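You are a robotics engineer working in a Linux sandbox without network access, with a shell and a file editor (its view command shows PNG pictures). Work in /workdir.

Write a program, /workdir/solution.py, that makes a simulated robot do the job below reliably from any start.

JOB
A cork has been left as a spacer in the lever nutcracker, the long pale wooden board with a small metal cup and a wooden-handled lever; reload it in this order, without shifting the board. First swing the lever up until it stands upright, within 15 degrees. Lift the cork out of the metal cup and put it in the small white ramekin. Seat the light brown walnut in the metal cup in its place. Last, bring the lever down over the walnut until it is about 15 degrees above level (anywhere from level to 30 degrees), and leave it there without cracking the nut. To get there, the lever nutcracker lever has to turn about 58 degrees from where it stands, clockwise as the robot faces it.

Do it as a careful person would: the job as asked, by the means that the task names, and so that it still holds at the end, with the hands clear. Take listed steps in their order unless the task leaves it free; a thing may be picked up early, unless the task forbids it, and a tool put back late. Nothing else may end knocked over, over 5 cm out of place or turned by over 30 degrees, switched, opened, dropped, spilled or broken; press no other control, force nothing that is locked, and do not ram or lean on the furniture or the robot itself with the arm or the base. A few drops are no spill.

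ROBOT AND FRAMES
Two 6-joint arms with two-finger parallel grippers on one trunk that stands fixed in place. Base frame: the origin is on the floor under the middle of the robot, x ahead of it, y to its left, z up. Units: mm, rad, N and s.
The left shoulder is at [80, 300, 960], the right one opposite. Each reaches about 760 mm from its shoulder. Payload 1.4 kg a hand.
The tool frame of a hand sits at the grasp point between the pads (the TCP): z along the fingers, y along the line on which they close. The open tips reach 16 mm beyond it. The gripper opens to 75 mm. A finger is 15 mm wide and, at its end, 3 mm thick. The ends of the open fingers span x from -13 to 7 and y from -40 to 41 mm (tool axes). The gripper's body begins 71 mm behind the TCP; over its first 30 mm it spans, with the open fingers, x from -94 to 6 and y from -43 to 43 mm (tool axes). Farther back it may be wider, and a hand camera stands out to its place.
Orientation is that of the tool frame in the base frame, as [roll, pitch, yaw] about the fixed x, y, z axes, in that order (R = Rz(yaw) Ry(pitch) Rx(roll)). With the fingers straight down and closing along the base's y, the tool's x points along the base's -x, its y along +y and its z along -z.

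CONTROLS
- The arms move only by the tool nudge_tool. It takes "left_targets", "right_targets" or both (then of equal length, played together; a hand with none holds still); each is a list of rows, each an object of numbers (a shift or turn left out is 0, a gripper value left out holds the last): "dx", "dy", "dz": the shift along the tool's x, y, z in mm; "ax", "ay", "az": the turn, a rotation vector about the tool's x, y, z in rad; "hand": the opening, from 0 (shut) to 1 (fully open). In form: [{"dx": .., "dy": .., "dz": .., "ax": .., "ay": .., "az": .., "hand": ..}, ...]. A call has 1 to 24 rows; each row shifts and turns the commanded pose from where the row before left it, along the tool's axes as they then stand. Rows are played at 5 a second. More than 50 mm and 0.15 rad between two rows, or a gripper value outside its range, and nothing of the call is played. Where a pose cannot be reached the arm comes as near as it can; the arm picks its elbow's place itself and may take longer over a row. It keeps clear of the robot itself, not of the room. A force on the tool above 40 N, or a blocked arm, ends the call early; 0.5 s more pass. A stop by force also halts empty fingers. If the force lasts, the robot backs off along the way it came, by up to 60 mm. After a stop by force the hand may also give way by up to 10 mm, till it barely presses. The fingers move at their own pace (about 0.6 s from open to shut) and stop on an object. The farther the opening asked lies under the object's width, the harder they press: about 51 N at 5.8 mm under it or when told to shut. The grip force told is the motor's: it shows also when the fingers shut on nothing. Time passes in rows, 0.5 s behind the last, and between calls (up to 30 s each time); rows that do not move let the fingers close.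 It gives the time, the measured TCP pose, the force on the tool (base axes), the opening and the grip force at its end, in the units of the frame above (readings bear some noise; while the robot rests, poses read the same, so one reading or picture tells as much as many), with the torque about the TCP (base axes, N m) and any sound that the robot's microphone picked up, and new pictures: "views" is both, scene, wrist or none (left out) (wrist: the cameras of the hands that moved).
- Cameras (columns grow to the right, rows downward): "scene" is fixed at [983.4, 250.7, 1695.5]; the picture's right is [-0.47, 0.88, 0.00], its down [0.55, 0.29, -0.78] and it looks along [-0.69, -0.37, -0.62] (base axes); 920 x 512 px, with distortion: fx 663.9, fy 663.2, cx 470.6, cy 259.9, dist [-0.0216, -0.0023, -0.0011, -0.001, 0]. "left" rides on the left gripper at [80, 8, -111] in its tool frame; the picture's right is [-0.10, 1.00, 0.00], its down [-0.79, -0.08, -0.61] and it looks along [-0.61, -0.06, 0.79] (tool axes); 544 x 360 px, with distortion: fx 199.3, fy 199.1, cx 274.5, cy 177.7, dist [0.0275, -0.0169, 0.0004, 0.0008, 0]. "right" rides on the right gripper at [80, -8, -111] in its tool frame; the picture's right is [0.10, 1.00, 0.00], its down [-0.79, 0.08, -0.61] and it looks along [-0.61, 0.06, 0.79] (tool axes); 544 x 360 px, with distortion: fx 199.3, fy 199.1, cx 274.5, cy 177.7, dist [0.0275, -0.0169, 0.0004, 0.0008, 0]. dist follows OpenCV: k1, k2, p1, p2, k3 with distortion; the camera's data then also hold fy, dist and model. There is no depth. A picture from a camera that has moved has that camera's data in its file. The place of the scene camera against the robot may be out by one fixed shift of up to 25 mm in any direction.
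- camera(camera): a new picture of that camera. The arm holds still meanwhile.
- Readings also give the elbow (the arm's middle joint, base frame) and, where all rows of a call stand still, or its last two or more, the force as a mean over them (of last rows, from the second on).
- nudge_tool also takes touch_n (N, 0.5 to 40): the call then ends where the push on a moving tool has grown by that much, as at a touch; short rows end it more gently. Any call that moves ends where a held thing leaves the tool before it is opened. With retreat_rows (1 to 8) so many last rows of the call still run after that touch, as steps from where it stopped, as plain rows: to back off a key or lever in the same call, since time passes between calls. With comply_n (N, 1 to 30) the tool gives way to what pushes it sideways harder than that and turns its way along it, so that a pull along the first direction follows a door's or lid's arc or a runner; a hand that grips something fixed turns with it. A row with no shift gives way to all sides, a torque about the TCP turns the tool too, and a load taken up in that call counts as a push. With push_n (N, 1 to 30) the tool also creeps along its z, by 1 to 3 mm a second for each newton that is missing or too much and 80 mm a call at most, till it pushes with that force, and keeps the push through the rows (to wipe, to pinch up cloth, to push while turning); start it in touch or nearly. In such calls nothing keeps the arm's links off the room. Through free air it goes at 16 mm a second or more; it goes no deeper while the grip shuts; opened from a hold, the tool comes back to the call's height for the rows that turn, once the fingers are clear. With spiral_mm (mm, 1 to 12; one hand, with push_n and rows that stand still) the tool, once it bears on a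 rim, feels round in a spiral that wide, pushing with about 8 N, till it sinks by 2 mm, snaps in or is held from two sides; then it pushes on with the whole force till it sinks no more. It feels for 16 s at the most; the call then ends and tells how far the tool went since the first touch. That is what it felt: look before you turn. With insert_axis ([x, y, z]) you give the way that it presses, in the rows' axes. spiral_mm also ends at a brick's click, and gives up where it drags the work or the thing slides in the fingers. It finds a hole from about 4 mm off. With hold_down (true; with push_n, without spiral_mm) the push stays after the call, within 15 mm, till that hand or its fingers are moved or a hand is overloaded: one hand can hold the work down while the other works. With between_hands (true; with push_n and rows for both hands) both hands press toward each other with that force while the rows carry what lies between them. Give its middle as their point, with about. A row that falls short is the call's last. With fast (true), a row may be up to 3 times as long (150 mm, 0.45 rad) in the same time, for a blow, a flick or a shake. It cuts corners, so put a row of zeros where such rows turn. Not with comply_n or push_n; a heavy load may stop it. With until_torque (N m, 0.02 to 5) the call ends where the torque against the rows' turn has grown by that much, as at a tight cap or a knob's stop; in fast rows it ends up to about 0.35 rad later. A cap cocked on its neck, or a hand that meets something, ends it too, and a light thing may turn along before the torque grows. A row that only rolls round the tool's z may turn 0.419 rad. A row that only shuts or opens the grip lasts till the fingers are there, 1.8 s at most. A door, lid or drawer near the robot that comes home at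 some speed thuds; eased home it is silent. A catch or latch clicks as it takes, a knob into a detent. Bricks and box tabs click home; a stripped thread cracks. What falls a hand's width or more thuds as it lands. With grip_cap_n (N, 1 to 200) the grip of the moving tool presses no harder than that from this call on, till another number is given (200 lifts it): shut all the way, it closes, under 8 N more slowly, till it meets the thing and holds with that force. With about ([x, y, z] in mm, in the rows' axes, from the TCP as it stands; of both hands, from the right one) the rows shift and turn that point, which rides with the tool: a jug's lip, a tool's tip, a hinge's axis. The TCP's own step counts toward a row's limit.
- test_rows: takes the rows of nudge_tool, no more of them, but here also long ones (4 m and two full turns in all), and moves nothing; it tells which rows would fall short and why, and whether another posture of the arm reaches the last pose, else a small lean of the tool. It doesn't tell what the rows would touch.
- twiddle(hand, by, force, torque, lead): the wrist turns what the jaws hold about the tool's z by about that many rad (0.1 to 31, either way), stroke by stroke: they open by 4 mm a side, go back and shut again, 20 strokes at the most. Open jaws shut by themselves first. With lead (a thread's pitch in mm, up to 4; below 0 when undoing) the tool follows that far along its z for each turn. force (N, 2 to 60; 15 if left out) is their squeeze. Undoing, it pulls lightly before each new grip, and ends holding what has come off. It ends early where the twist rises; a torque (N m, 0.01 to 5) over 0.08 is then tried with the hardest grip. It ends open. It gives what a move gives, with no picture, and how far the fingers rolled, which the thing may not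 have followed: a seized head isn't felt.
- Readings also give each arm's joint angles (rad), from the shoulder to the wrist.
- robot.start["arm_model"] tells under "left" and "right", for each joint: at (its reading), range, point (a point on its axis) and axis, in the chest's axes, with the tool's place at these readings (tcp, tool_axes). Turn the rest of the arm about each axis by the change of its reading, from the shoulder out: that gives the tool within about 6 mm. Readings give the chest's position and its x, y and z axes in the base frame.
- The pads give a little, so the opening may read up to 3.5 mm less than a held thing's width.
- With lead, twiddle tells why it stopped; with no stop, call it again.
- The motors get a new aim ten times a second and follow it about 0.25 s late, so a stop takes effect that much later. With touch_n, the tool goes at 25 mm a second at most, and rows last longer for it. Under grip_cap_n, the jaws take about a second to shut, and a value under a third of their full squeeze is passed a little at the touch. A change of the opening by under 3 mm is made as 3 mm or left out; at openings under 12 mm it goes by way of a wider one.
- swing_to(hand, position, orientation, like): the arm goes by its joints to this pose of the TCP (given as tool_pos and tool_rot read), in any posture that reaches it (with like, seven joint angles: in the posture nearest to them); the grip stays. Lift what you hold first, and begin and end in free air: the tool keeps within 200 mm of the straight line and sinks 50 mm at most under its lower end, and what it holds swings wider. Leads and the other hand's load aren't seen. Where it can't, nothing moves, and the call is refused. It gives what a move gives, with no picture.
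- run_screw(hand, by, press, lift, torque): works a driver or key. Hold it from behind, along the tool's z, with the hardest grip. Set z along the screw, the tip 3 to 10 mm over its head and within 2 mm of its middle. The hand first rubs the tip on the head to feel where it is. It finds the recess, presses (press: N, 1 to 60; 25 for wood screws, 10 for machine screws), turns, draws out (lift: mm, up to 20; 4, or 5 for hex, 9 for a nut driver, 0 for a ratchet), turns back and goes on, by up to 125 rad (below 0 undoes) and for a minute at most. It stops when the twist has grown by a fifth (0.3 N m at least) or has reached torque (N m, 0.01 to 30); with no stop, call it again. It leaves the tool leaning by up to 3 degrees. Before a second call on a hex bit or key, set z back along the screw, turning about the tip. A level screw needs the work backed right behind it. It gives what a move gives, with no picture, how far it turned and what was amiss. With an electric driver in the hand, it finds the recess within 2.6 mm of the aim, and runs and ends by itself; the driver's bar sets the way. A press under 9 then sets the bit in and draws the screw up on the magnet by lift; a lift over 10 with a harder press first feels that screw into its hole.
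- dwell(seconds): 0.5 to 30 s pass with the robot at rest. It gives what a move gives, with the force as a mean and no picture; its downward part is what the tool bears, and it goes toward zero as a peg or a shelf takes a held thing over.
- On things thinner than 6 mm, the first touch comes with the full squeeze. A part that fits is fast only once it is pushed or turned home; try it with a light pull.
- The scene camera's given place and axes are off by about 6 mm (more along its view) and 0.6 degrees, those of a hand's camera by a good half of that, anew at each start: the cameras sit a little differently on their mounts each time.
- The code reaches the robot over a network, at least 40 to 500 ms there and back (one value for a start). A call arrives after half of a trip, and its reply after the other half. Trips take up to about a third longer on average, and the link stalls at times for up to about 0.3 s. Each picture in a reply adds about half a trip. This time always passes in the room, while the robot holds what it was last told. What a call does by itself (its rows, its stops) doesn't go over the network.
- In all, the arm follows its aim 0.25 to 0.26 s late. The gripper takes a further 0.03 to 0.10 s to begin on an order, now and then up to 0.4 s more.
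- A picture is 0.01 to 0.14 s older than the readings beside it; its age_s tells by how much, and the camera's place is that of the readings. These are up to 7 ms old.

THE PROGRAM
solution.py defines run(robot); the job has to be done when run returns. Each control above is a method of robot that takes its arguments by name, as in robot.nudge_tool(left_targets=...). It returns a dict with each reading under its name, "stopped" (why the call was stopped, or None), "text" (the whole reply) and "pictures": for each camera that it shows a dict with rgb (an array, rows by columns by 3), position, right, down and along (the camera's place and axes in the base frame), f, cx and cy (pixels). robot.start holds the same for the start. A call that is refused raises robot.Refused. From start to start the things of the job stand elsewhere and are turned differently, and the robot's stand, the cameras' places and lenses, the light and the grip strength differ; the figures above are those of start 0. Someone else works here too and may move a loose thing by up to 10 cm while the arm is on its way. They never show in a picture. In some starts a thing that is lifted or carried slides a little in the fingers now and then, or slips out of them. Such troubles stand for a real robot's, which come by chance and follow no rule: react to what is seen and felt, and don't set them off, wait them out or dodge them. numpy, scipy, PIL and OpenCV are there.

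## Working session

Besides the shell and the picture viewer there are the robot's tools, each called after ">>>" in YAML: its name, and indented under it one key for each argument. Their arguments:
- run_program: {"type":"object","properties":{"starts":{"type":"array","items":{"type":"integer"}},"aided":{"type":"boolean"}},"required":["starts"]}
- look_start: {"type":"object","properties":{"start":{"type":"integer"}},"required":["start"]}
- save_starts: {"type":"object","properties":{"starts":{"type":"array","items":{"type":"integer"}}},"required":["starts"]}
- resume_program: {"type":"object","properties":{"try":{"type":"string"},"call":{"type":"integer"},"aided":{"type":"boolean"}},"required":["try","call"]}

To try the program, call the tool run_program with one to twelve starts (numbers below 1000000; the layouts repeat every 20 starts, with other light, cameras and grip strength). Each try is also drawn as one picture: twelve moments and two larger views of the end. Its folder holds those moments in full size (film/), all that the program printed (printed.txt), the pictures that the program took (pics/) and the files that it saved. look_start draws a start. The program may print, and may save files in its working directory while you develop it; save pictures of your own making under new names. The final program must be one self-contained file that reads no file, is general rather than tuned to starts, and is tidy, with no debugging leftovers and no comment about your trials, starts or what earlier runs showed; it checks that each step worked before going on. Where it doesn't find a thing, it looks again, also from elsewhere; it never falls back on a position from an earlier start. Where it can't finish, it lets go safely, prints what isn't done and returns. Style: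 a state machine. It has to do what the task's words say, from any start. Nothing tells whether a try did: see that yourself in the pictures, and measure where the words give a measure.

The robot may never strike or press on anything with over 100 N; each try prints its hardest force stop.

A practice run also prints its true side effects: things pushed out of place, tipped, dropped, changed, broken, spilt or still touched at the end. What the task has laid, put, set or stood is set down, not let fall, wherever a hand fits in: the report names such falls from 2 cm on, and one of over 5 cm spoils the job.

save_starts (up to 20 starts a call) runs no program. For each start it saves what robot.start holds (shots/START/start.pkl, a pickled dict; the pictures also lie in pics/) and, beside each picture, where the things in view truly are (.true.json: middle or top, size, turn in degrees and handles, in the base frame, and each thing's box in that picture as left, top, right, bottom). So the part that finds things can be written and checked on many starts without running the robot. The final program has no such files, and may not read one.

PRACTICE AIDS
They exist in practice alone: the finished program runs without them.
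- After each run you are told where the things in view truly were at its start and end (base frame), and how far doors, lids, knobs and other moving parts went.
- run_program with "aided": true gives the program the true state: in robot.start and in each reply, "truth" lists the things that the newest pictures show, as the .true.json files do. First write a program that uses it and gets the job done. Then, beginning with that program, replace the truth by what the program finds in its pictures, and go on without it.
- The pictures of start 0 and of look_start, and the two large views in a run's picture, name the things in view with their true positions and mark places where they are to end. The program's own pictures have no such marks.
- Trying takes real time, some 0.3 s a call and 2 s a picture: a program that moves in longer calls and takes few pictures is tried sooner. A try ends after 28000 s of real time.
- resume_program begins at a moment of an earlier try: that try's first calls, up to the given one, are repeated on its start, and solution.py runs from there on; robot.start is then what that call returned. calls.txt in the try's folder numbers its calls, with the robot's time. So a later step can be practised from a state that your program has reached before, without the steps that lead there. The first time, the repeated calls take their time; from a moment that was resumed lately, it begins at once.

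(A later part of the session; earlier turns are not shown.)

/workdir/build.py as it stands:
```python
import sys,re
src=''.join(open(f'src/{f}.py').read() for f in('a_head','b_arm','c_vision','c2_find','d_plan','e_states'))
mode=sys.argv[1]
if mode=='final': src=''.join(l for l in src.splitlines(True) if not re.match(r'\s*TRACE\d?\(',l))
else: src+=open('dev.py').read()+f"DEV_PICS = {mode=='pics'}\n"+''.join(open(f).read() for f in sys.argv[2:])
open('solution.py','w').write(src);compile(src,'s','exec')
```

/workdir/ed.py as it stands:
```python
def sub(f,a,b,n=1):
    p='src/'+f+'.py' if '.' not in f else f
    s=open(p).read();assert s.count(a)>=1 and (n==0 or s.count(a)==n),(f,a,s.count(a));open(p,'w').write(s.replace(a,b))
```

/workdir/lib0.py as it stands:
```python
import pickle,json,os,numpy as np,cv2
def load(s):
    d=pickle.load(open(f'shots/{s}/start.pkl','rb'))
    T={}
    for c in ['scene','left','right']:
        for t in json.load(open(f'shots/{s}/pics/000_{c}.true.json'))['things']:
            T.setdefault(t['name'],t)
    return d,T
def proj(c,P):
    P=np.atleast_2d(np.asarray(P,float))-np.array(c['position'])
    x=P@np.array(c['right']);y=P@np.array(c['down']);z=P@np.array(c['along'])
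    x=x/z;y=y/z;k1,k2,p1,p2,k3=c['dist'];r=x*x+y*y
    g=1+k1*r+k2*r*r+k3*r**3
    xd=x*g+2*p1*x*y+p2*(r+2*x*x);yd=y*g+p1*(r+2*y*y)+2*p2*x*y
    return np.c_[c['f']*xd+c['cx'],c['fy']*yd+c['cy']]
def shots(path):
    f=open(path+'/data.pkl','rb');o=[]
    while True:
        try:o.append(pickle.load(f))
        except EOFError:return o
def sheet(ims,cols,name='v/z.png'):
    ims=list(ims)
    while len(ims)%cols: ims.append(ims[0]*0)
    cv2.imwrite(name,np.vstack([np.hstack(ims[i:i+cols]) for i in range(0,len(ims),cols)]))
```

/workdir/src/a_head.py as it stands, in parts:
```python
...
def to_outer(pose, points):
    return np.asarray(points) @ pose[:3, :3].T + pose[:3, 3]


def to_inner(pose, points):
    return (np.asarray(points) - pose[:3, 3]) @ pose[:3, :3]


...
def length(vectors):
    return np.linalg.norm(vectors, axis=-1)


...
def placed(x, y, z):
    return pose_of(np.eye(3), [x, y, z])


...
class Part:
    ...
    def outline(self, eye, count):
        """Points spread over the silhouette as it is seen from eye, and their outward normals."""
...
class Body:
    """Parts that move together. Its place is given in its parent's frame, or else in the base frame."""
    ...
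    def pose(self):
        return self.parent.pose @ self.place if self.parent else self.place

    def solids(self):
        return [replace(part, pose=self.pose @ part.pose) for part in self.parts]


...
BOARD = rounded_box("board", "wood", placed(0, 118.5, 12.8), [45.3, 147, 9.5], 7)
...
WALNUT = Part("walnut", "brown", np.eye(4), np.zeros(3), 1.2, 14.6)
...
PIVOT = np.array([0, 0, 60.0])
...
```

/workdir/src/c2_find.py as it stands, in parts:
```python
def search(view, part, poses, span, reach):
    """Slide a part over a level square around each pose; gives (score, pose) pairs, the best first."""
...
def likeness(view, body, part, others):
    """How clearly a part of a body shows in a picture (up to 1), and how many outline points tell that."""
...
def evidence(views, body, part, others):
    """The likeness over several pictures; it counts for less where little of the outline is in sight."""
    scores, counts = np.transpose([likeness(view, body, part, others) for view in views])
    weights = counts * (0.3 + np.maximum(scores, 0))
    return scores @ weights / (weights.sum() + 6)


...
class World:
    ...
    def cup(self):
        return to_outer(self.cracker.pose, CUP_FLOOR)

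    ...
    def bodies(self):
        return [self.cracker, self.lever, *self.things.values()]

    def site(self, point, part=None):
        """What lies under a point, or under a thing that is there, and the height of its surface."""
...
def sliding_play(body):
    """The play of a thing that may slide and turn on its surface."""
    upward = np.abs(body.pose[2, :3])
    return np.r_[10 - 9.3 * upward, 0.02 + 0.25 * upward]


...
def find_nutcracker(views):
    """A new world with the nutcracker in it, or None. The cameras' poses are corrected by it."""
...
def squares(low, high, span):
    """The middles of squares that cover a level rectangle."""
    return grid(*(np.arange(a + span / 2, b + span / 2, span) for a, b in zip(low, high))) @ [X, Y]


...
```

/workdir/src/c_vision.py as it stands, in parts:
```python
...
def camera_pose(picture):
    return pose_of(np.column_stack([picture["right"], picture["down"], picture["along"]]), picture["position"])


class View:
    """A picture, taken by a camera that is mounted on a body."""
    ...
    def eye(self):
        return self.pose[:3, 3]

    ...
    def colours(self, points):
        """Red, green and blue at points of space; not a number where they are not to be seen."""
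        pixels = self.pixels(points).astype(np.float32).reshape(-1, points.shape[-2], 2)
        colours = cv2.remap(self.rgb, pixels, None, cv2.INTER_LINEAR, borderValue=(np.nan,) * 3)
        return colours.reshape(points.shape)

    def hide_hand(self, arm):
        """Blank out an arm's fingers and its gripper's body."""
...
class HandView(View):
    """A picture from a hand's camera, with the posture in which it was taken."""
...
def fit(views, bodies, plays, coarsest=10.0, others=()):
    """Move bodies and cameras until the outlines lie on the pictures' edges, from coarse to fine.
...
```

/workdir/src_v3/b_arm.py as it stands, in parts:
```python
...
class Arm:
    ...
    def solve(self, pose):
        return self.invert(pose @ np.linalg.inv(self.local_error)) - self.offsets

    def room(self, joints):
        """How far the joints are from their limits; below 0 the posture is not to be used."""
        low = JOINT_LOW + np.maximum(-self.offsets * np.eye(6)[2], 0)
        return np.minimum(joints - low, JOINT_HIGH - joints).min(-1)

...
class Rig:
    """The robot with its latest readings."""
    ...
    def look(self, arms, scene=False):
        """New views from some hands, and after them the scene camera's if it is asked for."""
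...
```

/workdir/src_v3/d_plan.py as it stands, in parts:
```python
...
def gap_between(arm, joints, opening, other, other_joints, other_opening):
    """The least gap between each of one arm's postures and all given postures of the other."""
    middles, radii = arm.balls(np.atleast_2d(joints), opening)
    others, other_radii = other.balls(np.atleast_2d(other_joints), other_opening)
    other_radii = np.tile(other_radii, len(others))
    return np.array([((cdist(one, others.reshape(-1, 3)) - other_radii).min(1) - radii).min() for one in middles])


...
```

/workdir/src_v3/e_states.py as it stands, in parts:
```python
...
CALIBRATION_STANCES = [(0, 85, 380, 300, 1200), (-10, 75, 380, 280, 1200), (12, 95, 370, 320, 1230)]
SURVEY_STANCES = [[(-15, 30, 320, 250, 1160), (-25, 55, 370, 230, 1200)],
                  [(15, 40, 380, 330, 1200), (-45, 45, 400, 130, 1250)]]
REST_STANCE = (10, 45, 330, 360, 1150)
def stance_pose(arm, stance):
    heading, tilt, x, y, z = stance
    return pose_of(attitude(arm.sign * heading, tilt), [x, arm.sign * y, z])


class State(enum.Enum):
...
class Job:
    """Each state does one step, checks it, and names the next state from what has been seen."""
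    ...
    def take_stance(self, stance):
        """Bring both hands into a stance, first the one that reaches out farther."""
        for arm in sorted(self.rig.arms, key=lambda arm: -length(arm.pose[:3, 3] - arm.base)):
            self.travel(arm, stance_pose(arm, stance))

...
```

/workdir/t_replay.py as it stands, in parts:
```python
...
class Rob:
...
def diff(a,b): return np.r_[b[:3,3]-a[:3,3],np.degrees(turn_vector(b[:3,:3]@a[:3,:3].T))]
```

View /workdir/v/z.png

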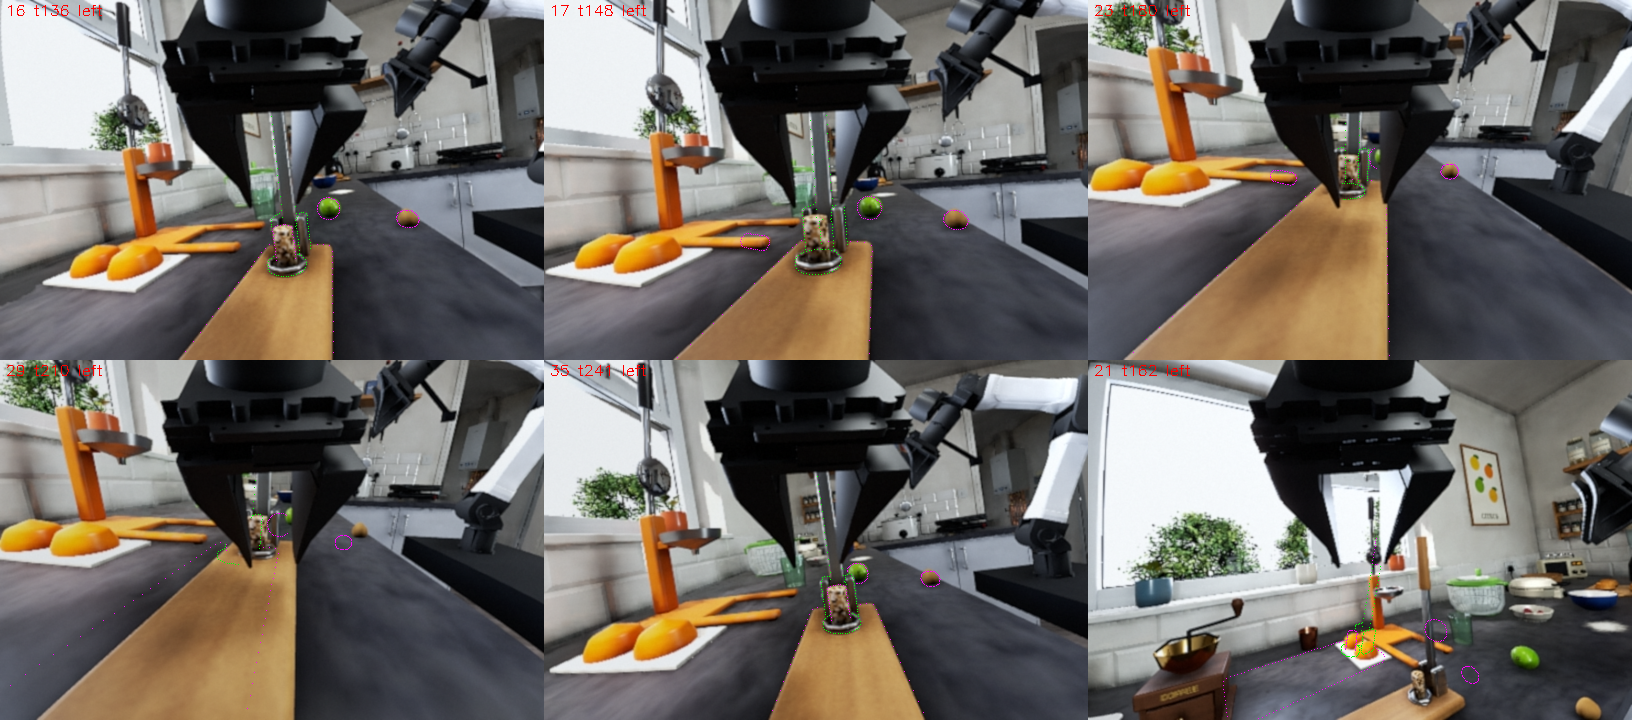

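```bash
cd /workdir && export OMP_NUM_THREADS=1 OPENBLAS_NUM_THREADS=1 && python - <<'E'
from ed import sub
sub('e_states','(-25, 55, 370, 230, 1200)','(-25, 45, 370, 220, 1200)')
E
cat > x_survey.py <<'E'

def _only_survey(self):
    for stances in SURVEY_STANCES:
        for stance in stances:
            self.take_stance(stance)
            self.look(self.rig.arms, scene=stance is stances[0])
    return State.END
Job.survey = _only_survey
E
python build.py dev x_survey.py; python - <<'E'
from t_replay import *
from lib0 import load
rb=Rob();rb.start=load(0)[0];g=Rig(rb)
for st in sum(SURVEY_STANCES,[])+CALIBRATION_STANCES+[REST_STANCE]:
    j=g.left.solve(stance_pose(g.left,st));print(st,j,g.left.room(j), gap_between(g.left,j,75,g.right,g.right.solve(stance_pose(g.right,st)),75))
E
```

```text
(-15, 30, 320, 250, 1160) [-0.2 -0.1  1.2  1.5 -0.0  0.1] -0.03458013752016931 [ 361.8]
(-25, 45, 370, 220, 1200) [-0.2 -0.1  1.1  1.3 -0.2  0.2] 0.15417621569498352 [ 314.4]
(15, 40, 380, 330, 1200) [ 0.0  0.1  0.9  1.5  0.1 -0.2] 0.006306768516997074 [ 514.1]
(-45, 45, 400, 130, 1250) [-0.4  0.4  0.2  1.7 -0.3  0.3] -0.3398 [ 151.7]
(0, 85, 380, 300, 1200) [-0.0 -0.7  2.1  0.3  0.0 -0.0] 0.5144449186247106 [ 481.0]
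(-10, 75, 380, 280, 1200) [ 0.0 -0.6  1.9  0.5 -0.2  0.1] 0.6423308906985893 [ 454.1]
(12, 95, 370, 320, 1230) [-0.1 -0.8  2.2  0.1  0.3  0.0] 0.4471928900325197 [ 482.7]
(10, 45, 330, 360, 1150) [ 0.2 -0.3  1.6  1.1 -0.0  0.0] 0.351463048377743 [ 478.9]
```

>>> run_program:
  starts: [100,101,102,103,104,106,107,109]
  aided: true

```text
start 100: the program ran to its end; ended at 57 s after 25 calls; force stops 0; side effects: none; picture: runs/015_start100/film.png
truly, at the start (base frame, mm): lever nutcracker lever middle [560.0, -109.0, 1046.0], turned to -29.8 degrees (shut -95.0, open 6.0); bottle cork middle [560.0, -203.0, 955.0], turned 90.0 degrees; ramekin middle [452.0, 133.0, 933.0], turned -108.0 degrees; walnut middle [439.0, -168.0, 924.0], turned -165.0 degrees; nutcracker cup top [560.0, -203.0, 935.0], turned -180.0 degrees; lime middle [520.0, -495.0, 933.0], turned 90.0 degrees; lever nutcracker middle [560.0, -123.0, 945.0], turned -180.0 degrees; top baking drawer middle [587.0, 400.0, 781.0], slid to 0.0 (shut 0.0, open 430.0); bench cloth middle [498.0, 572.0, 911.0], its own corners [[607.0, 479.0, 911.0], [592.0, 676.0, 911.0], [394.0, 662.0, 911.0], [409.0, 465.0, 911.0]], 100% lying open; kitchen scale tare button middle [684.0, 345.0, 929.0], slid to -0.0 (shut 0.0, open 2.0); third baking drawer middle [586.0, 400.0, 636.0], slid to 0.0 (shut 0.0, open 430.0); bowl cupboard left door middle [390.0, -151.0, 511.0], turned to 0.0 degrees (shut 0.0, open 95.0); juice glass middle [690.0, -505.0, 953.0], turned 90.0 degrees
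truly, at the end (base frame, mm): lever nutcracker lever middle [560.0, -109.0, 1046.0], turned to -29.8 degrees (shut -95.0, open 6.0); bottle cork middle [560.0, -203.0, 955.0], turned 90.0 degrees; ramekin middle [452.0, 133.0, 933.0], turned -108.0 degrees; walnut middle [439.0, -168.0, 924.0], turned -165.0 degrees; nutcracker cup top [560.0, -203.0, 935.0], turned -180.0 degrees; lever nutcracker middle [560.0, -123.0, 945.0], turned -180.0 degrees; hand coffee mill crank middle [801.0, 110.0, 1108.0], turned to -0.0 degrees (shut 0.0, open 360.0); kitchen scale tare button middle [684.0, 345.0, 929.0], slid to -0.0 (shut 0.0, open 2.0); coffee mill drawer middle [778.0, 180.0, 950.0], turned -90.0 degrees; hand coffee mill middle [800.0, 180.0, 995.0], turned -90.0 degrees
truly, parts that move: lever nutcracker lever turns from -95 (shut) to 6 (open) degrees: -29.8 at the start, -29.8 to -29.8 on the way, -29.8 at the end; top baking drawer slides from 0 (shut) to 430 (open) mm: 0 at the start, 0 to 0 on the way, 0 at the end; kitchen scale tare button slides from 0 (shut) to 2 (open) mm: -0 at the start, -0 to -0 on the way, -0 at the end; third baking drawer slides from 0 (shut) to 430 (open) mm: 0 at the start, 0 to 0 on the way, 0 at the end; bowl cupboard left door turns from 0 (shut) to 95 (open) degrees: 0 at the start, 0 to 0 on the way, 0 at the end; hand coffee mill crank turns from 0 (shut) to 360 (open) degrees: -0 at the start, -0 to -0 on the way, -0 at the end

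start 101: the program ran to its end; ended at 51 s after 25 calls; force stops 0; side effects: none; picture: runs/015_start101/film.png
truly, at the start (base frame, mm): lever nutcracker lever middle [560.0, 86.0, 1046.0], turned to -30.0 degrees (shut -95.0, open 6.0); bottle cork middle [560.0, -8.0, 955.0], turned 90.0 degrees; ramekin middle [646.0, 284.0, 933.0], turned 170.0 degrees; walnut middle [475.0, 32.0, 924.0], turned -92.0 degrees; nutcracker cup top [560.0, -8.0, 935.0], turned -180.0 degrees; lime middle [520.0, -300.0, 933.0], turned 90.0 degrees; top baking drawer middle [587.0, 450.0, 781.0], slid to 0.0 (shut 0.0, open 430.0); lever nutcracker middle [560.0, 72.0, 945.0], turned -180.0 degrees; bench cloth middle [498.0, 622.0, 911.0], its own corners [[607.0, 529.0, 911.0], [592.0, 726.0, 911.0], [394.0, 712.0, 911.0], [409.0, 515.0, 911.0]], 100% lying open; juice glass middle [690.0, -310.0, 953.0], turned 90.0 degrees; kitchen scale tare button middle [684.0, 395.0, 929.0], slid to -0.0 (shut 0.0, open 2.0); third baking drawer middle [586.0, 450.0, 636.0], slid to 0.0 (shut 0.0, open 430.0); medium mixing bowl middle [552.0, -327.0, 557.0], turned -94.0 degrees; bowl cupboard right door middle [390.0, -499.0, 511.0], turned to 0.0 degrees (shut 0.0, open 95.0); bowl cupboard left door middle [390.0, -101.0, 511.0], turned to 0.0 degrees (shut 0.0, open 95.0)
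truly, at the end (base frame, mm): lever nutcracker lever middle [560.0, 86.0, 1046.0], turned to -30.0 degrees (shut -95.0, open 6.0); bottle cork middle [560.0, -8.0, 955.0], turned 90.0 degrees; ramekin middle [646.0, 284.0, 933.0], turned 170.0 degrees; walnut middle [475.0, 32.0, 924.0], turned -92.0 degrees; nutcracker cup top [560.0, -8.0, 935.0], turned -180.0 degrees; lever nutcracker middle [560.0, 72.0, 945.0], turned -180.0 degrees; lime middle [520.0, -300.0, 933.0], turned 90.0 degrees; hand coffee mill crank middle [801.0, 160.0, 1108.0], turned to -0.0 degrees (shut 0.0, open 360.0); juice glass middle [690.0, -310.0, 953.0], turned 90.0 degrees; coffee mill drawer middle [778.0, 230.0, 950.0], turned -90.0 degrees; hand coffee mill middle [800.0, 230.0, 995.0], turned -90.0 degrees
truly, parts that move: lever nutcracker lever turns from -95 (shut) to 6 (open) degrees: -30 at the start, -30 to -30 on the way, -30 at the end; top baking drawer slides from 0 (shut) to 430 (open) mm: 0 at the start, 0 to 0 on the way, 0 at the end; kitchen scale tare button slides from 0 (shut) to 2 (open) mm: -0 at the start, -0 to -0 on the way, -0 at the end; third baking drawer slides from 0 (shut) to 430 (open) mm: 0 at the start, 0 to 0 on the way, 0 at the end; bowl cupboard right door turns from 0 (shut) to 95 (open) degrees: 0 at the start, 0 to 0 on the way, 0 at the end; bowl cupboard left door turns from 0 (shut) to 95 (open) degrees: 0 at the start, 0 to 0 on the way, 0 at the end; hand coffee mill crank turns from 0 (shut) to 360 (open) degrees: -0 at the start, -0 to -0 on the way, -0 at the end

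start 102: the program ran to its end; ended at 46 s after 25 calls; force stops 0; side effects: none; picture: runs/015_start102/film.png
truly, at the start (base frame, mm): lever nutcracker lever middle [560.0, -14.0, 1046.0], turned to -30.0 degrees (shut -95.0, open 6.0); bottle cork middle [560.0, -108.0, 955.0], turned 90.0 degrees; ramekin middle [579.0, 296.0, 933.0], turned -114.0 degrees; walnut middle [498.0, -267.0, 924.0], turned 19.0 degrees; nutcracker cup top [560.0, -108.0, 935.0], turned 180.0 degrees; lime middle [520.0, -400.0, 933.0], turned 90.0 degrees; bench cloth middle [498.0, 522.0, 911.0], its own corners [[607.0, 429.0, 911.0], [592.0, 626.0, 911.0], [394.0, 612.0, 911.0], [409.0, 415.0, 911.0]], 100% lying open; top baking drawer middle [587.0, 350.0, 781.0], slid to 0.0 (shut 0.0, open 430.0); lever nutcracker middle [560.0, -28.0, 945.0], turned 180.0 degrees; third baking drawer middle [586.0, 350.0, 636.0], slid to 0.0 (shut 0.0, open 430.0); kitchen scale tare button middle [684.0, 295.0, 929.0], slid to -0.0 (shut 0.0, open 2.0); bowl cupboard left door middle [390.0, -201.0, 511.0], turned to 0.0 degrees (shut 0.0, open 95.0); juice glass middle [690.0, -410.0, 953.0], turned 90.0 degrees
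truly, at the end (base frame, mm): lever nutcracker lever middle [560.0, -14.0, 1046.0], turned to -30.0 degrees (shut -95.0, open 6.0); bottle cork middle [560.0, -108.0, 955.0], turned 90.0 degrees; ramekin middle [579.0, 296.0, 933.0], turned -114.0 degrees; walnut middle [498.0, -267.0, 924.0], turned 19.0 degrees; nutcracker cup top [560.0, -108.0, 935.0], turned 180.0 degrees; lever nutcracker middle [560.0, -28.0, 945.0], turned 180.0 degrees; lime middle [520.0, -400.0, 933.0], turned 90.0 degrees; hand coffee mill crank middle [801.0, 60.0, 1108.0], turned to -0.0 degrees (shut 0.0, open 360.0); coffee mill drawer middle [778.0, 130.0, 950.0], turned -90.0 degrees; hand coffee mill middle [800.0, 130.0, 995.0], turned -90.0 degrees; half orange middle [810.0, -130.0, 935.0], turned 90.0 degrees; juice glass middle [690.0, -410.0, 953.0], turned 90.0 degrees
truly, parts that move: lever nutcracker lever turns from -95 (shut) to 6 (open) degrees: -30 at the start, -30 to -30 on the way, -30 at the end; top baking drawer slides from 0 (shut) to 430 (open) mm: 0 at the start, 0 to 0 on the way, 0 at the end; third baking drawer slides from 0 (shut) to 430 (open) mm: 0 at the start, 0 to 0 on the way, 0 at the end; kitchen scale tare button slides from 0 (shut) to 2 (open) mm: -0 at the start, -0 to -0 on the way, -0 at the end; bowl cupboard left door turns from 0 (shut) to 95 (open) degrees: 0 at the start, 0 to 0 on the way, 0 at the end; hand coffee mill crank turns from 0 (shut) to 360 (open) degrees: -0 at the start, -0 to -0 on the way, -0 at the end

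start 103: the program ran to its end; ended at 49 s after 25 calls; force stops 0; side effects: none; picture: runs/015_start103/film.png
truly, at the start (base frame, mm): lever nutcracker lever middle [510.0, -62.0, 1046.0], turned to -30.0 degrees (shut -95.0, open 6.0); bottle cork middle [510.0, -156.0, 955.0], turned 90.0 degrees; ramekin middle [483.0, 194.0, 933.0], turned -107.0 degrees; walnut middle [390.0, -213.0, 924.0], turned 132.0 degrees; nutcracker cup top [510.0, -156.0, 935.0], turned -180.0 degrees; lime middle [470.0, -448.0, 933.0], turned 90.0 degrees; kitchen scale tare button middle [634.0, 395.0, 929.0], slid to -0.0 (shut 0.0, open 2.0); bench cloth middle [448.0, 622.0, 911.0], its own corners [[557.0, 529.0, 911.0], [542.0, 726.0, 911.0], [344.0, 712.0, 911.0], [359.0, 515.0, 911.0]], 100% lying open; top baking drawer middle [537.0, 450.0, 781.0], slid to 0.0 (shut 0.0, open 430.0); juice glass middle [640.0, -458.0, 953.0], turned 90.0 degrees; coffee mill drawer middle [728.0, 230.0, 950.0], turned -90.0 degrees; lever nutcracker middle [510.0, -76.0, 945.0], turned -180.0 degrees
truly, at the end (base frame, mm): lever nutcracker lever middle [510.0, -62.0, 1046.0], turned to -30.0 degrees (shut -95.0, open 6.0); bottle cork middle [510.0, -156.0, 955.0], turned 90.0 degrees; ramekin middle [483.0, 194.0, 933.0], turned -107.0 degrees; walnut middle [390.0, -213.0, 924.0], turned 132.0 degrees; nutcracker cup top [510.0, -156.0, 935.0], turned -180.0 degrees; lever nutcracker middle [510.0, -76.0, 945.0], turned -180.0 degrees; hand coffee mill crank middle [751.0, 160.0, 1108.0], turned to -0.0 degrees (shut 0.0, open 360.0); coffee mill drawer middle [728.0, 230.0, 950.0], turned -90.0 degrees; hand coffee mill middle [750.0, 230.0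, 995.0], turned -90.0 degrees; lime middle [470.0, -448.0, 933.0], turned 90.0 degrees; half orange middle [760.0, -178.0, 935.0], turned 90.0 degrees; kitchen scale tare button middle [634.0, 395.0, 929.0], slid to -0.0 (shut 0.0, open 2.0)
truly, parts that move: lever nutcracker lever turns from -95 (shut) to 6 (open) degrees: -30 at the start, -30 to -30 on the way, -30 at the end; kitchen scale tare button slides from 0 (shut) to 2 (open) mm: -0 at the start, -0 to -0 on the way, -0 at the end; top baking drawer slides from 0 (shut) to 430 (open) mm: 0 at the start, 0 to 0 on the way, 0 at the end; hand coffee mill crank turns from 0 (shut) to 360 (open) degrees: -0 at the start, -0 to -0 on the way, -0 at the end

start 104: the program ran to its end; ended at 46 s after 25 calls; force stops 0; side effects: none; picture: runs/015_start104/film.png
truly, at the start (base frame, mm): lever nutcracker lever middle [560.0, -12.0, 1046.0], turned to -29.9 degrees (shut -95.0, open 6.0); bottle cork middle [560.0, -106.0, 955.0], turned 90.0 degrees; ramekin middle [577.0, 204.0, 933.0], turned -15.0 degrees; walnut middle [430.0, -330.0, 924.0], turned -87.0 degrees; nutcracker cup top [560.0, -106.0, 935.0], turned -180.0 degrees; lime middle [520.0, -398.0, 933.0], turned 90.0 degrees; top baking drawer middle [587.0, 500.0, 781.0], slid to 0.0 (shut 0.0, open 430.0); lever nutcracker middle [560.0, -26.0, 945.0], turned -180.0 degrees; juice glass middle [690.0, -408.0, 953.0], turned 90.0 degrees; kitchen scale tare button middle [684.0, 445.0, 929.0], slid to -0.0 (shut 0.0, open 2.0); bowl cupboard right door middle [390.0, -449.0, 511.0], turned to 0.0 degrees (shut 0.0, open 95.0); bench cloth middle [498.0, 672.0, 911.0], its own corners [[607.0, 579.0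, 911.0], [592.0, 776.0, 911.0], [394.0, 762.0, 911.0], [409.0, 565.0, 911.0]], 100% lying open; third baking drawer middle [586.0, 500.0, 636.0], slid to 0.0 (shut 0.0, open 430.0)
truly, at the end (base frame, mm): lever nutcracker lever middle [560.0, -12.0, 1046.0], turned to -29.9 degrees (shut -95.0, open 6.0); bottle cork middle [560.0, -106.0, 955.0], turned 90.0 degrees; ramekin middle [577.0, 204.0, 933.0], turned -15.0 degrees; walnut middle [430.0, -330.0, 924.0], turned -87.0 degrees; nutcracker cup top [560.0, -106.0, 935.0], turned -180.0 degrees; lever nutcracker middle [560.0, -26.0, 945.0], turned -180.0 degrees; lime middle [520.0, -398.0, 933.0], turned 90.0 degrees; hand coffee mill crank middle [801.0, 210.0, 1108.0], turned to -0.0 degrees (shut 0.0, open 360.0)
truly, parts that move: lever nutcracker lever turns from -95 (shut) to 6 (open) degrees: -29.9 at the start, -29.9 to -29.9 on the way, -29.9 at the end; top baking drawer slides from 0 (shut) to 430 (open) mm: 0 at the start, 0 to 0 on the way, 0 at the end; kitchen scale tare button slides from 0 (shut) to 2 (open) mm: -0 at the start, -0 to -0 on the way, -0 at the end; bowl cupboard right door turns from 0 (shut) to 95 (open) degrees: 0 at the start, 0 to 0 on the way, 0 at the end; third baking drawer slides from 0 (shut) to 430 (open) mm: 0 at the start, 0 to 0 on the way, 0 at the end; hand coffee mill crank turns from 0 (shut) to 360 (open) degrees: -0 at the start, -0 to -0 on the way, -0 at the end

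start 106: the program ran to its end; ended at 45 s after 25 calls; force stops 0; side effects: none; picture: runs/015_start106/film.png
truly, at the start (base frame, mm): lever nutcracker lever middle [560.0, -137.0, 1046.0], turned to -30.0 degrees (shut -95.0, open 6.0); bottle cork middle [560.0, -231.0, 955.0], turned 90.0 degrees; ramekin middle [556.0, 123.0, 933.0], turned 57.0 degrees; walnut middle [398.0, -268.0, 924.0], turned -78.0 degrees; nutcracker cup top [560.0, -231.0, 935.0], turned -180.0 degrees; lever nutcracker middle [560.0, -151.0, 945.0], turned -180.0 degrees; top baking drawer middle [587.0, 400.0, 781.0], slid to 0.0 (shut 0.0, open 430.0); bench cloth middle [498.0, 572.0, 911.0], its own corners [[607.0, 479.0, 911.0], [592.0, 676.0, 911.0], [394.0, 662.0, 911.0], [409.0, 465.0, 911.0]], 100% lying open; lime middle [520.0, -523.0, 933.0], turned 90.0 degrees; kitchen scale tare button middle [684.0, 345.0, 929.0], slid to -0.0 (shut 0.0, open 2.0); third baking drawer middle [586.0, 400.0, 636.0], slid to 0.0 (shut 0.0, open 430.0); bowl cupboard left door middle [390.0, -151.0, 511.0], turned to 0.0 degrees (shut 0.0, open 95.0)
truly, at the end (base frame, mm): lever nutcracker lever middle [560.0, -137.0, 1046.0], turned to -30.0 degrees (shut -95.0, open 6.0); bottle cork middle [560.0, -231.0, 955.0], turned 90.0 degrees; ramekin middle [556.0, 123.0, 933.0], turned 57.0 degrees; walnut middle [398.0, -268.0, 924.0], turned -78.0 degrees; nutcracker cup top [560.0, -231.0, 935.0], turned -180.0 degrees; lever nutcracker middle [560.0, -151.0, 945.0], turned -180.0 degrees; hand coffee mill crank middle [801.0, 110.0, 1108.0], turned to -0.0 degrees (shut 0.0, open 360.0); coffee mill drawer middle [778.0, 180.0, 950.0], turned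 -90.0 degrees; hand coffee mill middle [800.0, 180.0, 995.0], turned -90.0 degrees
truly, parts that move: lever nutcracker lever turns from -95 (shut) to 6 (open) degrees: -30 at the start, -30 to -30 on the way, -30 at the end; top baking drawer slides from 0 (shut) to 430 (open) mm: 0 at the start, 0 to 0 on the way, 0 at the end; kitchen scale tare button slides from 0 (shut) to 2 (open) mm: -0 at the start, -0 to -0 on the way, -0 at the end; third baking drawer slides from 0 (shut) to 430 (open) mm: 0 at the start, 0 to 0 on the way, 0 at the end; bowl cupboard left door turns from 0 (shut) to 95 (open) degrees: 0 at the start, 0 to 0 on the way, 0 at the end; hand coffee mill crank turns from 0 (shut) to 360 (open) degrees: -0 at the start, -0 to -0 on the way, -0 at the end

start 107: the program ran to its end; ended at 51 s after 25 calls; force stops 0; side effects: none; picture: runs/015_start107/film.png
truly, at the start (base frame, mm): lever nutcracker lever middle [560.0, -62.0, 1046.0], turned to -30.0 degrees (shut -95.0, open 6.0); bottle cork middle [560.0, -156.0, 955.0], turned 90.0 degrees; ramekin middle [548.0, 149.0, 933.0], turned 61.0 degrees; walnut middle [422.0, -182.0, 924.0], turned 63.0 degrees; nutcracker cup top [560.0, -156.0, 935.0], turned 180.0 degrees; lime middle [520.0, -448.0, 933.0], turned 90.0 degrees; lever nutcracker middle [560.0, -76.0, 945.0], turned 180.0 degrees; top baking drawer middle [587.0, 450.0, 781.0], slid to 0.0 (shut 0.0, open 430.0); bench cloth middle [498.0, 622.0, 911.0], its own corners [[607.0, 529.0, 911.0], [592.0, 726.0, 911.0], [394.0, 712.0, 911.0], [409.0, 515.0, 911.0]], 100% lying open; kitchen scale tare button middle [684.0, 395.0, 929.0], slid to -0.0 (shut 0.0, open 2.0); third baking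 drawer middle [586.0, 450.0, 636.0], slid to 0.0 (shut 0.0, open 430.0); medium mixing bowl middle [552.0, -327.0, 557.0], turned -94.0 degrees; juice glass middle [690.0, -458.0, 953.0], turned 90.0 degrees; bowl cupboard left door middle [390.0, -101.0, 511.0], turned to 0.0 degrees (shut 0.0, open 95.0); bowl cupboard right door middle [390.0, -499.0, 511.0], turned to 0.0 degrees (shut 0.0, open 95.0)
truly, at the end (base frame, mm): lever nutcracker lever middle [560.0, -62.0, 1046.0], turned to -30.0 degrees (shut -95.0, open 6.0); bottle cork middle [560.0, -156.0, 955.0], turned 90.0 degrees; ramekin middle [548.0, 149.0, 933.0], turned 61.0 degrees; walnut middle [422.0, -182.0, 924.0], turned 63.0 degrees; nutcracker cup top [560.0, -156.0, 935.0], turned 180.0 degrees; lever nutcracker middle [560.0, -76.0, 945.0], turned 180.0 degrees; hand coffee mill crank middle [801.0, 160.0, 1108.0], turned to -0.0 degrees (shut 0.0, open 360.0); lime middle [520.0, -448.0, 933.0], turned 90.0 degrees; coffee mill drawer middle [778.0, 230.0, 950.0], turned -90.0 degrees; hand coffee mill middle [800.0, 230.0, 995.0], turned -90.0 degrees
truly, parts that move: lever nutcracker lever turns from -95 (shut) to 6 (open) degrees: -30 at the start, -30 to -30 on the way, -30 at the end; top baking drawer slides from 0 (shut) to 430 (open) mm: 0 at the start, 0 to 0 on the way, 0 at the end; kitchen scale tare button slides from 0 (shut) to 2 (open) mm: -0 at the start, -0 to -0 on the way, -0 at the end; third baking drawer slides from 0 (shut) to 430 (open) mm: 0 at the start, 0 to 0 on the way, 0 at the end; bowl cupboard left door turns from 0 (shut) to 95 (open) degrees: 0 at the start, 0 to 0 on the way, 0 at the end; bowl cupboard right door turns from 0 (shut) to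 95 (open) degrees: 0 at the start, 0 to 0 on the way, 0 at the end; hand coffee mill crank turns from 0 (shut) to 360 (open) degrees: -0 at the start, -0 to -0 on the way, -0 at the end

start 109: the program ran to its end; ended at 58 s after 25 calls; force stops 0; side effects: none; picture: runs/015_start109/film.png
truly, at the start (base frame, mm): lever nutcracker lever middle [560.0, 86.0, 1046.0], turned to -30.0 degrees (shut -95.0, open 6.0); bottle cork middle [560.0, -8.0, 955.0], turned 90.0 degrees; ramekin middle [431.0, 278.0, 933.0], turned -112.0 degrees; walnut middle [475.0, -69.0, 924.0], turned -19.0 degrees; nutcracker cup top [560.0, -8.0, 935.0], turned 180.0 degrees; lime middle [520.0, -300.0, 933.0], turned 90.0 degrees; top baking drawer middle [587.0, 450.0, 781.0], slid to 0.0 (shut 0.0, open 430.0); bench cloth middle [498.0, 622.0, 911.0], its own corners [[607.0, 529.0, 911.0], [592.0, 726.0, 911.0], [394.0, 712.0, 911.0], [409.0, 515.0, 911.0]], 100% lying open; juice glass middle [690.0, -310.0, 953.0], turned 90.0 degrees; third baking drawer middle [586.0, 450.0, 636.0], slid to 0.0 (shut 0.0, open 430.0); kitchen scale tare button middle [684.0, 395.0, 929.0], slid to -0.0 (shut 0.0, open 2.0); lever nutcracker middle [560.0, 72.0, 945.0], turned 180.0 degrees; medium mixing bowl middle [552.0, -327.0, 557.0], turned -94.0 degrees; bowl cupboard right door middle [390.0, -499.0, 511.0], turned to 0.0 degrees (shut 0.0, open 95.0); bowl cupboard left door middle [390.0, -101.0, 511.0], turned to 0.0 degrees (shut 0.0, open 95.0)
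truly, at the end (base frame, mm): lever nutcracker lever middle [560.0, 86.0, 1046.0], turned to -30.0 degrees (shut -95.0, open 6.0); bottle cork middle [560.0, -8.0, 955.0], turned 90.0 degrees; ramekin middle [431.0, 278.0, 933.0], turned -112.0 degrees; walnut middle [475.0, -69.0, 924.0], turned -19.0 degrees; nutcracker cup top [560.0, -8.0, 935.0], turned 180.0 degrees; lever nutcracker middle [560.0, 72.0, 945.0], turned 180.0 degrees; lime middle [520.0, -300.0, 933.0], turned 90.0 degrees; hand coffee mill crank middle [801.0, 160.0, 1108.0], turned to -0.0 degrees (shut 0.0, open 360.0); juice glass middle [690.0, -310.0, 953.0], turned 90.0 degrees; coffee mill drawer middle [778.0, 230.0, 950.0], turned -90.0 degrees
truly, parts that move: lever nutcracker lever turns from -95 (shut) to 6 (open) degrees: -30 at the start, -30 to -30 on the way, -30 at the end; top baking drawer slides from 0 (shut) to 430 (open) mm: 0 at the start, 0 to 0 on the way, 0 at the end; third baking drawer slides from 0 (shut) to 430 (open) mm: 0 at the start, 0 to 0 on the way, 0 at the end; kitchen scale tare button slides from 0 (shut) to 2 (open) mm: -0 at the start, -0 to -0 on the way, -0 at the end; bowl cupboard right door turns from 0 (shut) to 95 (open) degrees: 0 at the start, 0 to 0 on the way, 0 at the end; bowl cupboard left door turns from 0 (shut) to 95 (open) degrees: 0 at the start, 0 to 0 on the way, 0 at the end; hand coffee mill crank turns from 0 (shut) to 360 (open) degrees: -0 at the start, -0 to -0 on the way, -0 at the end
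```

```bash
cd /workdir && export OMP_NUM_THREADS=1 OPENBLAS_NUM_THREADS=1 && python build.py pics && cat > t_survey.py <<'E'
from t_replay import *
warnings.simplefilter('ignore')
def surveys(p,most=3):
    """(name, views-maker, truth) for the surveys of a run"""
    D=shots(p);k=0
    for i,(n,r,T,A) in enumerate(D[:-1]):
        if 'scene' not in r['pictures']: continue
        def make(i=i):
            views=[]
            for n,r,T,A in D[i:i+2]:
                rb=Rob();rb.start=r;g=Rig(rb)
                for a in g.arms: a.mount=A[a.side][1]
                vs=[HandView(r['pictures'][a.side],a,a.mount) for a in g.arms]
                if 'scene' in r['pictures']: vs.append(View(r['pictures']['scene'],Body([],camera_pose(r['pictures']['scene'])),np.eye(4)))
                for v in vs:
                    for a in g.arms: v.hide_hand(a)
                views+=vs
            return views
        yield f"{p[5:]}#{k}",make,D[i+1][2];k+=1
        if k>=most: break
if __name__=='__main__':
    out=[]
    for p in sys.argv[2:]:
        for name,make,T in surveys(p,2):
            views=make();read=[v.carrier.place for v in views];w=find_nutcracker(views)
            if not w: print(name,'NONE');continue
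            off=to_outer(w.cracker.pose,PIVOT)-T['lever nutcracker lever']['pivot']
            L=[likeness(v,w.cracker,BOARD,w.bodies()) for v in views]
            print(f'{name:16s}',off,' '.join(f'{s:5.2f}/{c:3d}/{length(diff(r,v.carrier.place)[3:]):4.1f}' for (s,c),r,v in zip(L,read,views)))
            good=[v for v,(s,c) in zip(views,L) if s>.55]
            spots=squares([300,-540],[w.cup[0]+130,540],60)+w.counter*Z
            cands=[placed(*(T['walnut']['centre']+off))]+[q for v in good for _,q in search(v,WALNUT,[placed(*s+14.6*Z) for s in spots],60,3)[:3]]
            done=[]
            for q in cands:
                b=Body([WALNUT],q);fit(good,[b],{b:sliding_play(b)},2.5,w.bodies())
                if any(length(b.pose[:3,3]-d)<8 for d in done): continue
                done.append(b.pose[:3,3]);cols=[]
                for v in good:
                    m=b.pose[:3,3];pts=m+np.multiply.outer([.25,.5,.75],b.solids()[0].outline(v.eye,24)[0]-m)
                    cols.append((isinstance(v,HandView),likeness(v,b,WALNUT,w.bodies()),v.colours(pts).reshape(-1,3)))
                out.append((name,length(b.pose[:3,3]-T['walnut']['centre']-off)<12,w.site(b.pose[:3,3])[0],to_inner(w.cracker.pose,b.pose[:3,3]),evidence(good,b,WALNUT,w.bodies()),cols))
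    pickle.dump(out,open(f'v/cand{sys.argv[1]}.pkl','wb'))
E
(python t_survey.py 0 runs/01[0-3]_* > v/s0.txt & python t_survey.py 1 runs/01[45]_* > v/s1.txt; wait); cat v/s0.txt v/s1.txt
```

```text
010_start2#0     [-3.2 -3.5  2.1]  0.97/110/ 2.0  0.90/103/ 5.5  0.97/ 98/ 0.3  0.94/ 92/ 1.7  0.93/109/ 5.4
010_start2#1     [-3.7 -4.3  1.4]  1.00/110/ 1.8  1.00/111/ 5.7  0.84/111/ 0.3  0.96/ 95/ 1.4  0.98/ 87/ 5.5
011_start0#0     [ 1.7 -3.1  2.8]  0.96/110/ 1.8  0.92/112/ 2.2  0.99/ 86/ 1.0  1.00/110/ 1.6  0.87/ 75/ 3.0
011_start0#1     [-1.0 -1.1  1.5]  1.00/110/ 2.2  1.00/113/ 2.8  0.99/ 94/ 0.8  1.00/110/ 2.0  0.96/ 63/ 2.7
011_start13#0    [-2.3 -2.5  1.3]  0.98/110/ 1.4  0.92/112/ 2.4  1.00/ 48/ 0.7  0.99/111/ 1.8  0.89/ 78/ 3.2
011_start13#1    [-2.6 -2.5  0.3]  1.00/110/ 1.5  1.00/112/ 3.2  0.97/ 64/ 0.5  1.00/111/ 1.5  0.97/ 69/ 3.0
011_start17#0    [-4.6 -1.9  2.3]  0.83/ 91/ 2.0  0.84/ 92/ 3.8  1.00/ 94/ 0.8  0.89/110/ 2.5  0.91/112/ 3.7
011_start17#1    [-4.1 -1.7  1.7]  0.76/109/ 2.5  0.86/ 95/ 4.1  1.00/109/ 0.3  0.88/110/ 2.4  0.90/112/ 4.0
011_start7#0     [-1.2 -3.3  0.7]  0.97/102/ 2.9  0.91/111/ 1.7  0.96/ 72/ 0.2  0.99/110/ 3.7  0.81/ 63/ 1.4
011_start7#1     [ 1.1 -3.1 -0.9]  1.00/110/ 3.2  1.00/111/ 0.9  0.99/ 82/ 0.1  0.97/106/ 3.9  0.97/ 67/ 1.5
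012_start1#0     [ 3.1  1.6 -2.6]  0.95/110/ 4.0  0.91/109/ 2.2  0.24/ 51/ 1.5  0.93/ 86/ 4.1  0.89/ 92/ 1.8
012_start1#1     [ 3.5 -0.8 -2.9]  0.95/110/ 3.3  0.97/108/ 2.4  0.26/ 41/ 1.1  0.92/ 74/ 3.7  0.95/104/ 2.0
012_start11#0    [ 2.4 -3.4 -1.3]  1.00/111/ 2.5  0.93/112/ 1.3  0.93/107/ 0.6  0.95/ 87/ 2.0  0.81/ 52/ 1.6
012_start11#1    [ 1.3 -1.5 -0.4]  1.00/111/ 2.6  0.99/109/ 2.0  0.95/ 95/ 0.1  0.95/ 95/ 2.6  0.93/ 47/ 1.4
012_start17#0    [-4.5 -2.7  2.1]  0.85/ 89/ 2.1  0.86/ 91/ 3.9  1.00/ 94/ 0.8  0.96/110/ 2.3  0.89/112/ 4.0
012_start17#1    [-7.4  0.1  2.7]  0.88/110/ 2.3  0.90/ 96/ 4.5  0.98/ 92/ 0.9  0.97/110/ 2.4  0.96/112/ 4.1
012_start3#0     [ 2.6 -1.3 -2.3]  1.00/111/ 4.3  0.93/111/ 2.4  1.00/106/ 0.8  0.95/ 83/ 4.6  0.87/ 56/ 2.4
012_start3#1     [ 7.1  0.8 -1.8]  1.00/111/ 4.4  0.99/110/ 2.0  1.00/ 97/ 0.7  0.96/ 90/ 5.2  0.96/ 52/ 2.4
012_start6#0     [ 5.3 -2.3  0.6]  0.95/110/ 4.6  0.94/113/ 4.6  0.94/ 70/ 0.9  1.00/110/ 4.2 -0.05/ 95/ 9.9
012_start6#1     [ 2.1  0.2  2.4]  0.99/110/ 4.7  1.00/113/ 4.7  0.96/ 55/ 0.6  1.00/110/ 4.4  0.15/101/10.2
012_start8#0     [ 1.7 -1.1 -3.2]  1.00/110/ 2.9  0.79/112/ 3.8  0.97/ 98/ 0.2  0.98/111/ 2.8  0.81/ 53/ 4.3
012_start8#1     [ 3.1 -2.1 -3.8]  0.99/110/ 2.9  0.94/113/ 4.2  1.00/115/ 0.4  0.99/111/ 2.6  0.81/ 59/ 4.6
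013_start10#0    [ 4.7  0.2  2.3]  0.88/110/ 1.2  0.89/111/ 3.7  0.91/ 59/ 0.5  0.90/110/ 1.0  0.83/ 87/ 4.8
013_start10#1    [ 9.5 -4.1  2.0]  0.95/110/ 1.1  0.93/111/ 4.7  0.87/ 57/ 0.7  0.97/110/ 0.8  0.92/ 76/ 5.1
013_start12#0    [ 1.8 -1.6  1.7]  0.93/110/ 1.3  0.91/111/ 3.4  0.95/ 97/ 0.4  1.00/110/ 1.9  0.87/ 90/ 3.7
013_start12#1    [ 0.4 -2.1  0.9]  0.99/110/ 1.9  0.95/111/ 4.7  0.98/114/ 0.6  0.96/110/ 2.2  0.92/ 82/ 3.9
013_start4#0     [ 0.8 -0.2 -0.6]  0.98/110/ 3.6  0.91/111/ 1.9  0.85/100/ 0.5  0.95/ 99/ 3.1  0.84/ 85/ 2.0
013_start4#1     [ 3.4  0.4  0.9]  1.00/110/ 2.8  0.99/111/ 2.1  0.83/103/ 0.4  0.95/ 96/ 2.6  0.95/ 86/ 2.3
013_start6#0     [ 7.6 -0.1  0.4]  0.95/106/ 4.3  0.94/113/ 4.4  0.94/ 69/ 1.2  1.00/110/ 4.0 -0.00/107/12.9
013_start6#1     [-2.0 -1.7 -1.9]  0.98/110/ 4.5  0.97/113/ 3.8  0.95/ 89/ 0.9  0.99/110/ 4.4  0.90/ 43/ 3.8
013_start8#0     [ 1.9  0.4 -3.4]  1.00/110/ 3.0  0.78/112/ 3.7  0.97/ 98/ 0.2  0.99/111/ 2.9  0.81/ 53/ 4.1
013_start8#1     [ 3.4 -0.9 -4.2]  1.00/110/ 2.8  0.74/113/ 3.9  1.00/115/ 0.2  0.98/111/ 2.7  0.90/ 60/ 4.8
013_start9#0     [ 0.9 -2.0 -3.2]  0.95/110/ 2.9  0.95/108/ 2.6  0.67/ 63/ 0.5  0.90/ 70/ 3.1  0.97/108/ 2.7
013_start9#1     [ 11.4   5.4   0.7]  0.99/110/ 2.3  1.00/108/ 2.3  0.88/ 54/ 0.7  0.43/111/15.3  0.97/101/ 2.4
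014_start28#0    [ 2.1 -1.1 -2.6]  0.99/110/ 2.8  0.89/113/ 3.6  0.66/ 76/ 0.4  0.98/111/ 2.6  0.90/ 49/ 4.5
014_start28#1    [ 2.1 -3.0 -3.9]  0.98/110/ 2.5  0.99/113/ 3.6  0.93/ 81/ 0.4  0.98/111/ 2.4  0.96/ 59/ 4.3
014_start34#0    [ 0.9 -4.1  4.6]  0.99/110/ 6.1  0.97/108/ 3.3  1.00/106/ 0.7  0.96/ 77/ 6.0  0.95/107/ 3.2
014_start34#1    [ 3.0 -1.7  3.5]  1.00/110/ 5.7  1.00/106/ 3.8  0.96/ 89/ 0.7  0.94/ 66/ 5.7  0.96/ 83/ 3.5
014_start35#0    [ 2.8 -5.9 -2.5]  0.91/110/ 4.1  0.72/110/ 0.5  1.00/ 98/ 0.5  0.58/ 57/ 6.0  0.75/ 99/ 1.0
014_start35#1    [ 0.6 -2.4 -1.7]  0.77/ 40/ 6.9  0.78/ 62/ 1.8  0.99/ 98/ 0.3  0.93/ 64/ 4.1  0.91/ 66/ 0.8
014_start36#0    [ 2.1 -2.8 -0.2]  0.96/110/ 2.7  0.92/108/ 1.9  0.96/ 99/ 0.8  0.91/ 77/ 2.3  0.95/108/ 2.0
014_start36#1    [ 3.4 -0.9 -0.7]  0.98/110/ 2.5  1.00/108/ 2.1  0.93/ 84/ 0.6  0.97/ 70/ 2.2  0.98/107/ 2.2
014_start38#0    [-4.4 -2.5  7.2]  1.00/110/ 3.3  0.95/105/ 6.4  0.55/ 51/ 0.5  0.96/100/ 2.8  0.91/ 95/ 6.3
014_start38#1    [-2.1 -2.0  7.3]  1.00/110/ 3.2  1.00/109/ 6.0  0.71/ 57/ 0.4  0.96/ 85/ 3.1  0.94/ 59/ 6.5
014_start39#0    [ 7.5  1.8 -0.4]  0.95/111/ 3.3  0.96/108/ 4.3  0.98/ 41/ 1.0  0.18/111/19.5  0.99/106/ 5.0
014_start39#1    [ 9.9  8.2 -1.4]  0.96/111/ 3.2  0.95/108/ 5.2  0.96/ 48/ 0.5  0.11/105/16.3  0.98/107/ 5.6
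015_start100#0   [-5.0 -3.5  2.5]  0.93/110/ 2.8  0.95/112/ 2.8  0.70/ 97/ 1.0  1.00/111/ 2.2  0.96/112/ 3.0
015_start100#1   [-5.6 -1.6  4.1]  0.98/ 48/ 2.2  0.85/109/ 2.6  0.54/ 84/ 0.4  1.00/111/ 1.7  0.98/ 45/ 3.4
015_start101#0   [ 1.5 -3.7 -2.5]  0.92/109/ 3.1  0.89/109/ 3.0  0.96/ 81/ 0.7  1.00/110/ 2.9  0.94/108/ 2.6
015_start101#1   [-1.6 -1.0 -0.2]  1.00/ 97/ 2.3 -0.02/ 20/ 5.8  1.00/ 32/ 0.4  0.91/ 48/ 3.5  0.98/ 74/ 2.3
015_start102#0   [-0.4 -2.1 -0.2]  0.99/110/ 1.7  0.87/ 98/ 5.5  1.00/107/ 0.8  1.00/110/ 1.5  0.94/110/ 5.3
015_start102#1   [ 13.2   0.4   5.5]  0.51/110/16.2  0.94/ 78/ 5.0  1.00/107/ 1.4  0.97/ 72/ 2.8  0.98/ 60/ 5.1
015_start103#0   [ 2.1  0.5 -1.7]  0.99/111/ 4.8  0.91/111/ 1.5  0.76/ 57/ 0.7  1.00/112/ 5.4  0.90/ 87/ 1.8
015_start103#1   [ 1.1  2.7 -1.5]  0.97/ 31/ 1.4  0.92/ 40/ 2.3  0.43/ 48/ 0.9  0.97/ 62/ 3.9  0.95/ 41/ 1.5
015_start104#0   [-0.8  1.5 -1.1]  0.97/110/ 3.4  0.93/111/ 1.7  0.60/ 55/ 1.3  1.00/110/ 3.3  0.96/110/ 2.0
015_start104#1   [11.4 -2.9  1.7]  0.88/ 60/ 5.2  0.75/ 54/ 3.1  0.26/ 62/ 1.8  0.96/ 77/ 5.0  0.98/ 63/ 1.3
015_start106#0   [ 6.0  4.2 -3.0]  0.98/110/ 4.0  0.88/113/ 4.5  0.53/ 71/ 0.9  1.00/110/ 3.6  0.85/ 81/ 4.4
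015_start106#1   [ 1.9 -0.7 -2.8]  0.96/ 53/ 4.7  0.85/ 58/ 4.4  0.65/105/ 1.4  1.00/112/ 3.5  0.96/ 24/ 2.9
015_start107#0   [-1.8 -3.2  0.9]  0.99/110/ 2.8  0.92/111/ 2.4  1.00/102/ 1.0  1.00/110/ 3.3  0.92/106/ 1.2
015_start107#1   [ 1.5 -1.0  0.8]  0.98/ 64/ 1.5  0.80/ 94/ 1.9  1.00/102/ 0.3  0.96/107/ 3.2  0.95/ 48/ 1.3
015_start109#0   [ 0.8  0.6 -4.2]  0.95/110/ 2.3  0.94/109/ 2.6  0.80/ 60/ 0.6  0.97/107/ 1.9  0.98/108/ 2.8
015_start109#1   [ 2.8  4.2 -1.7]  0.99/105/ 1.9  0.98/ 56/ 4.1  0.49/ 81/ 1.4  0.88/ 38/ 1.5  0.98/ 87/ 3.3
```

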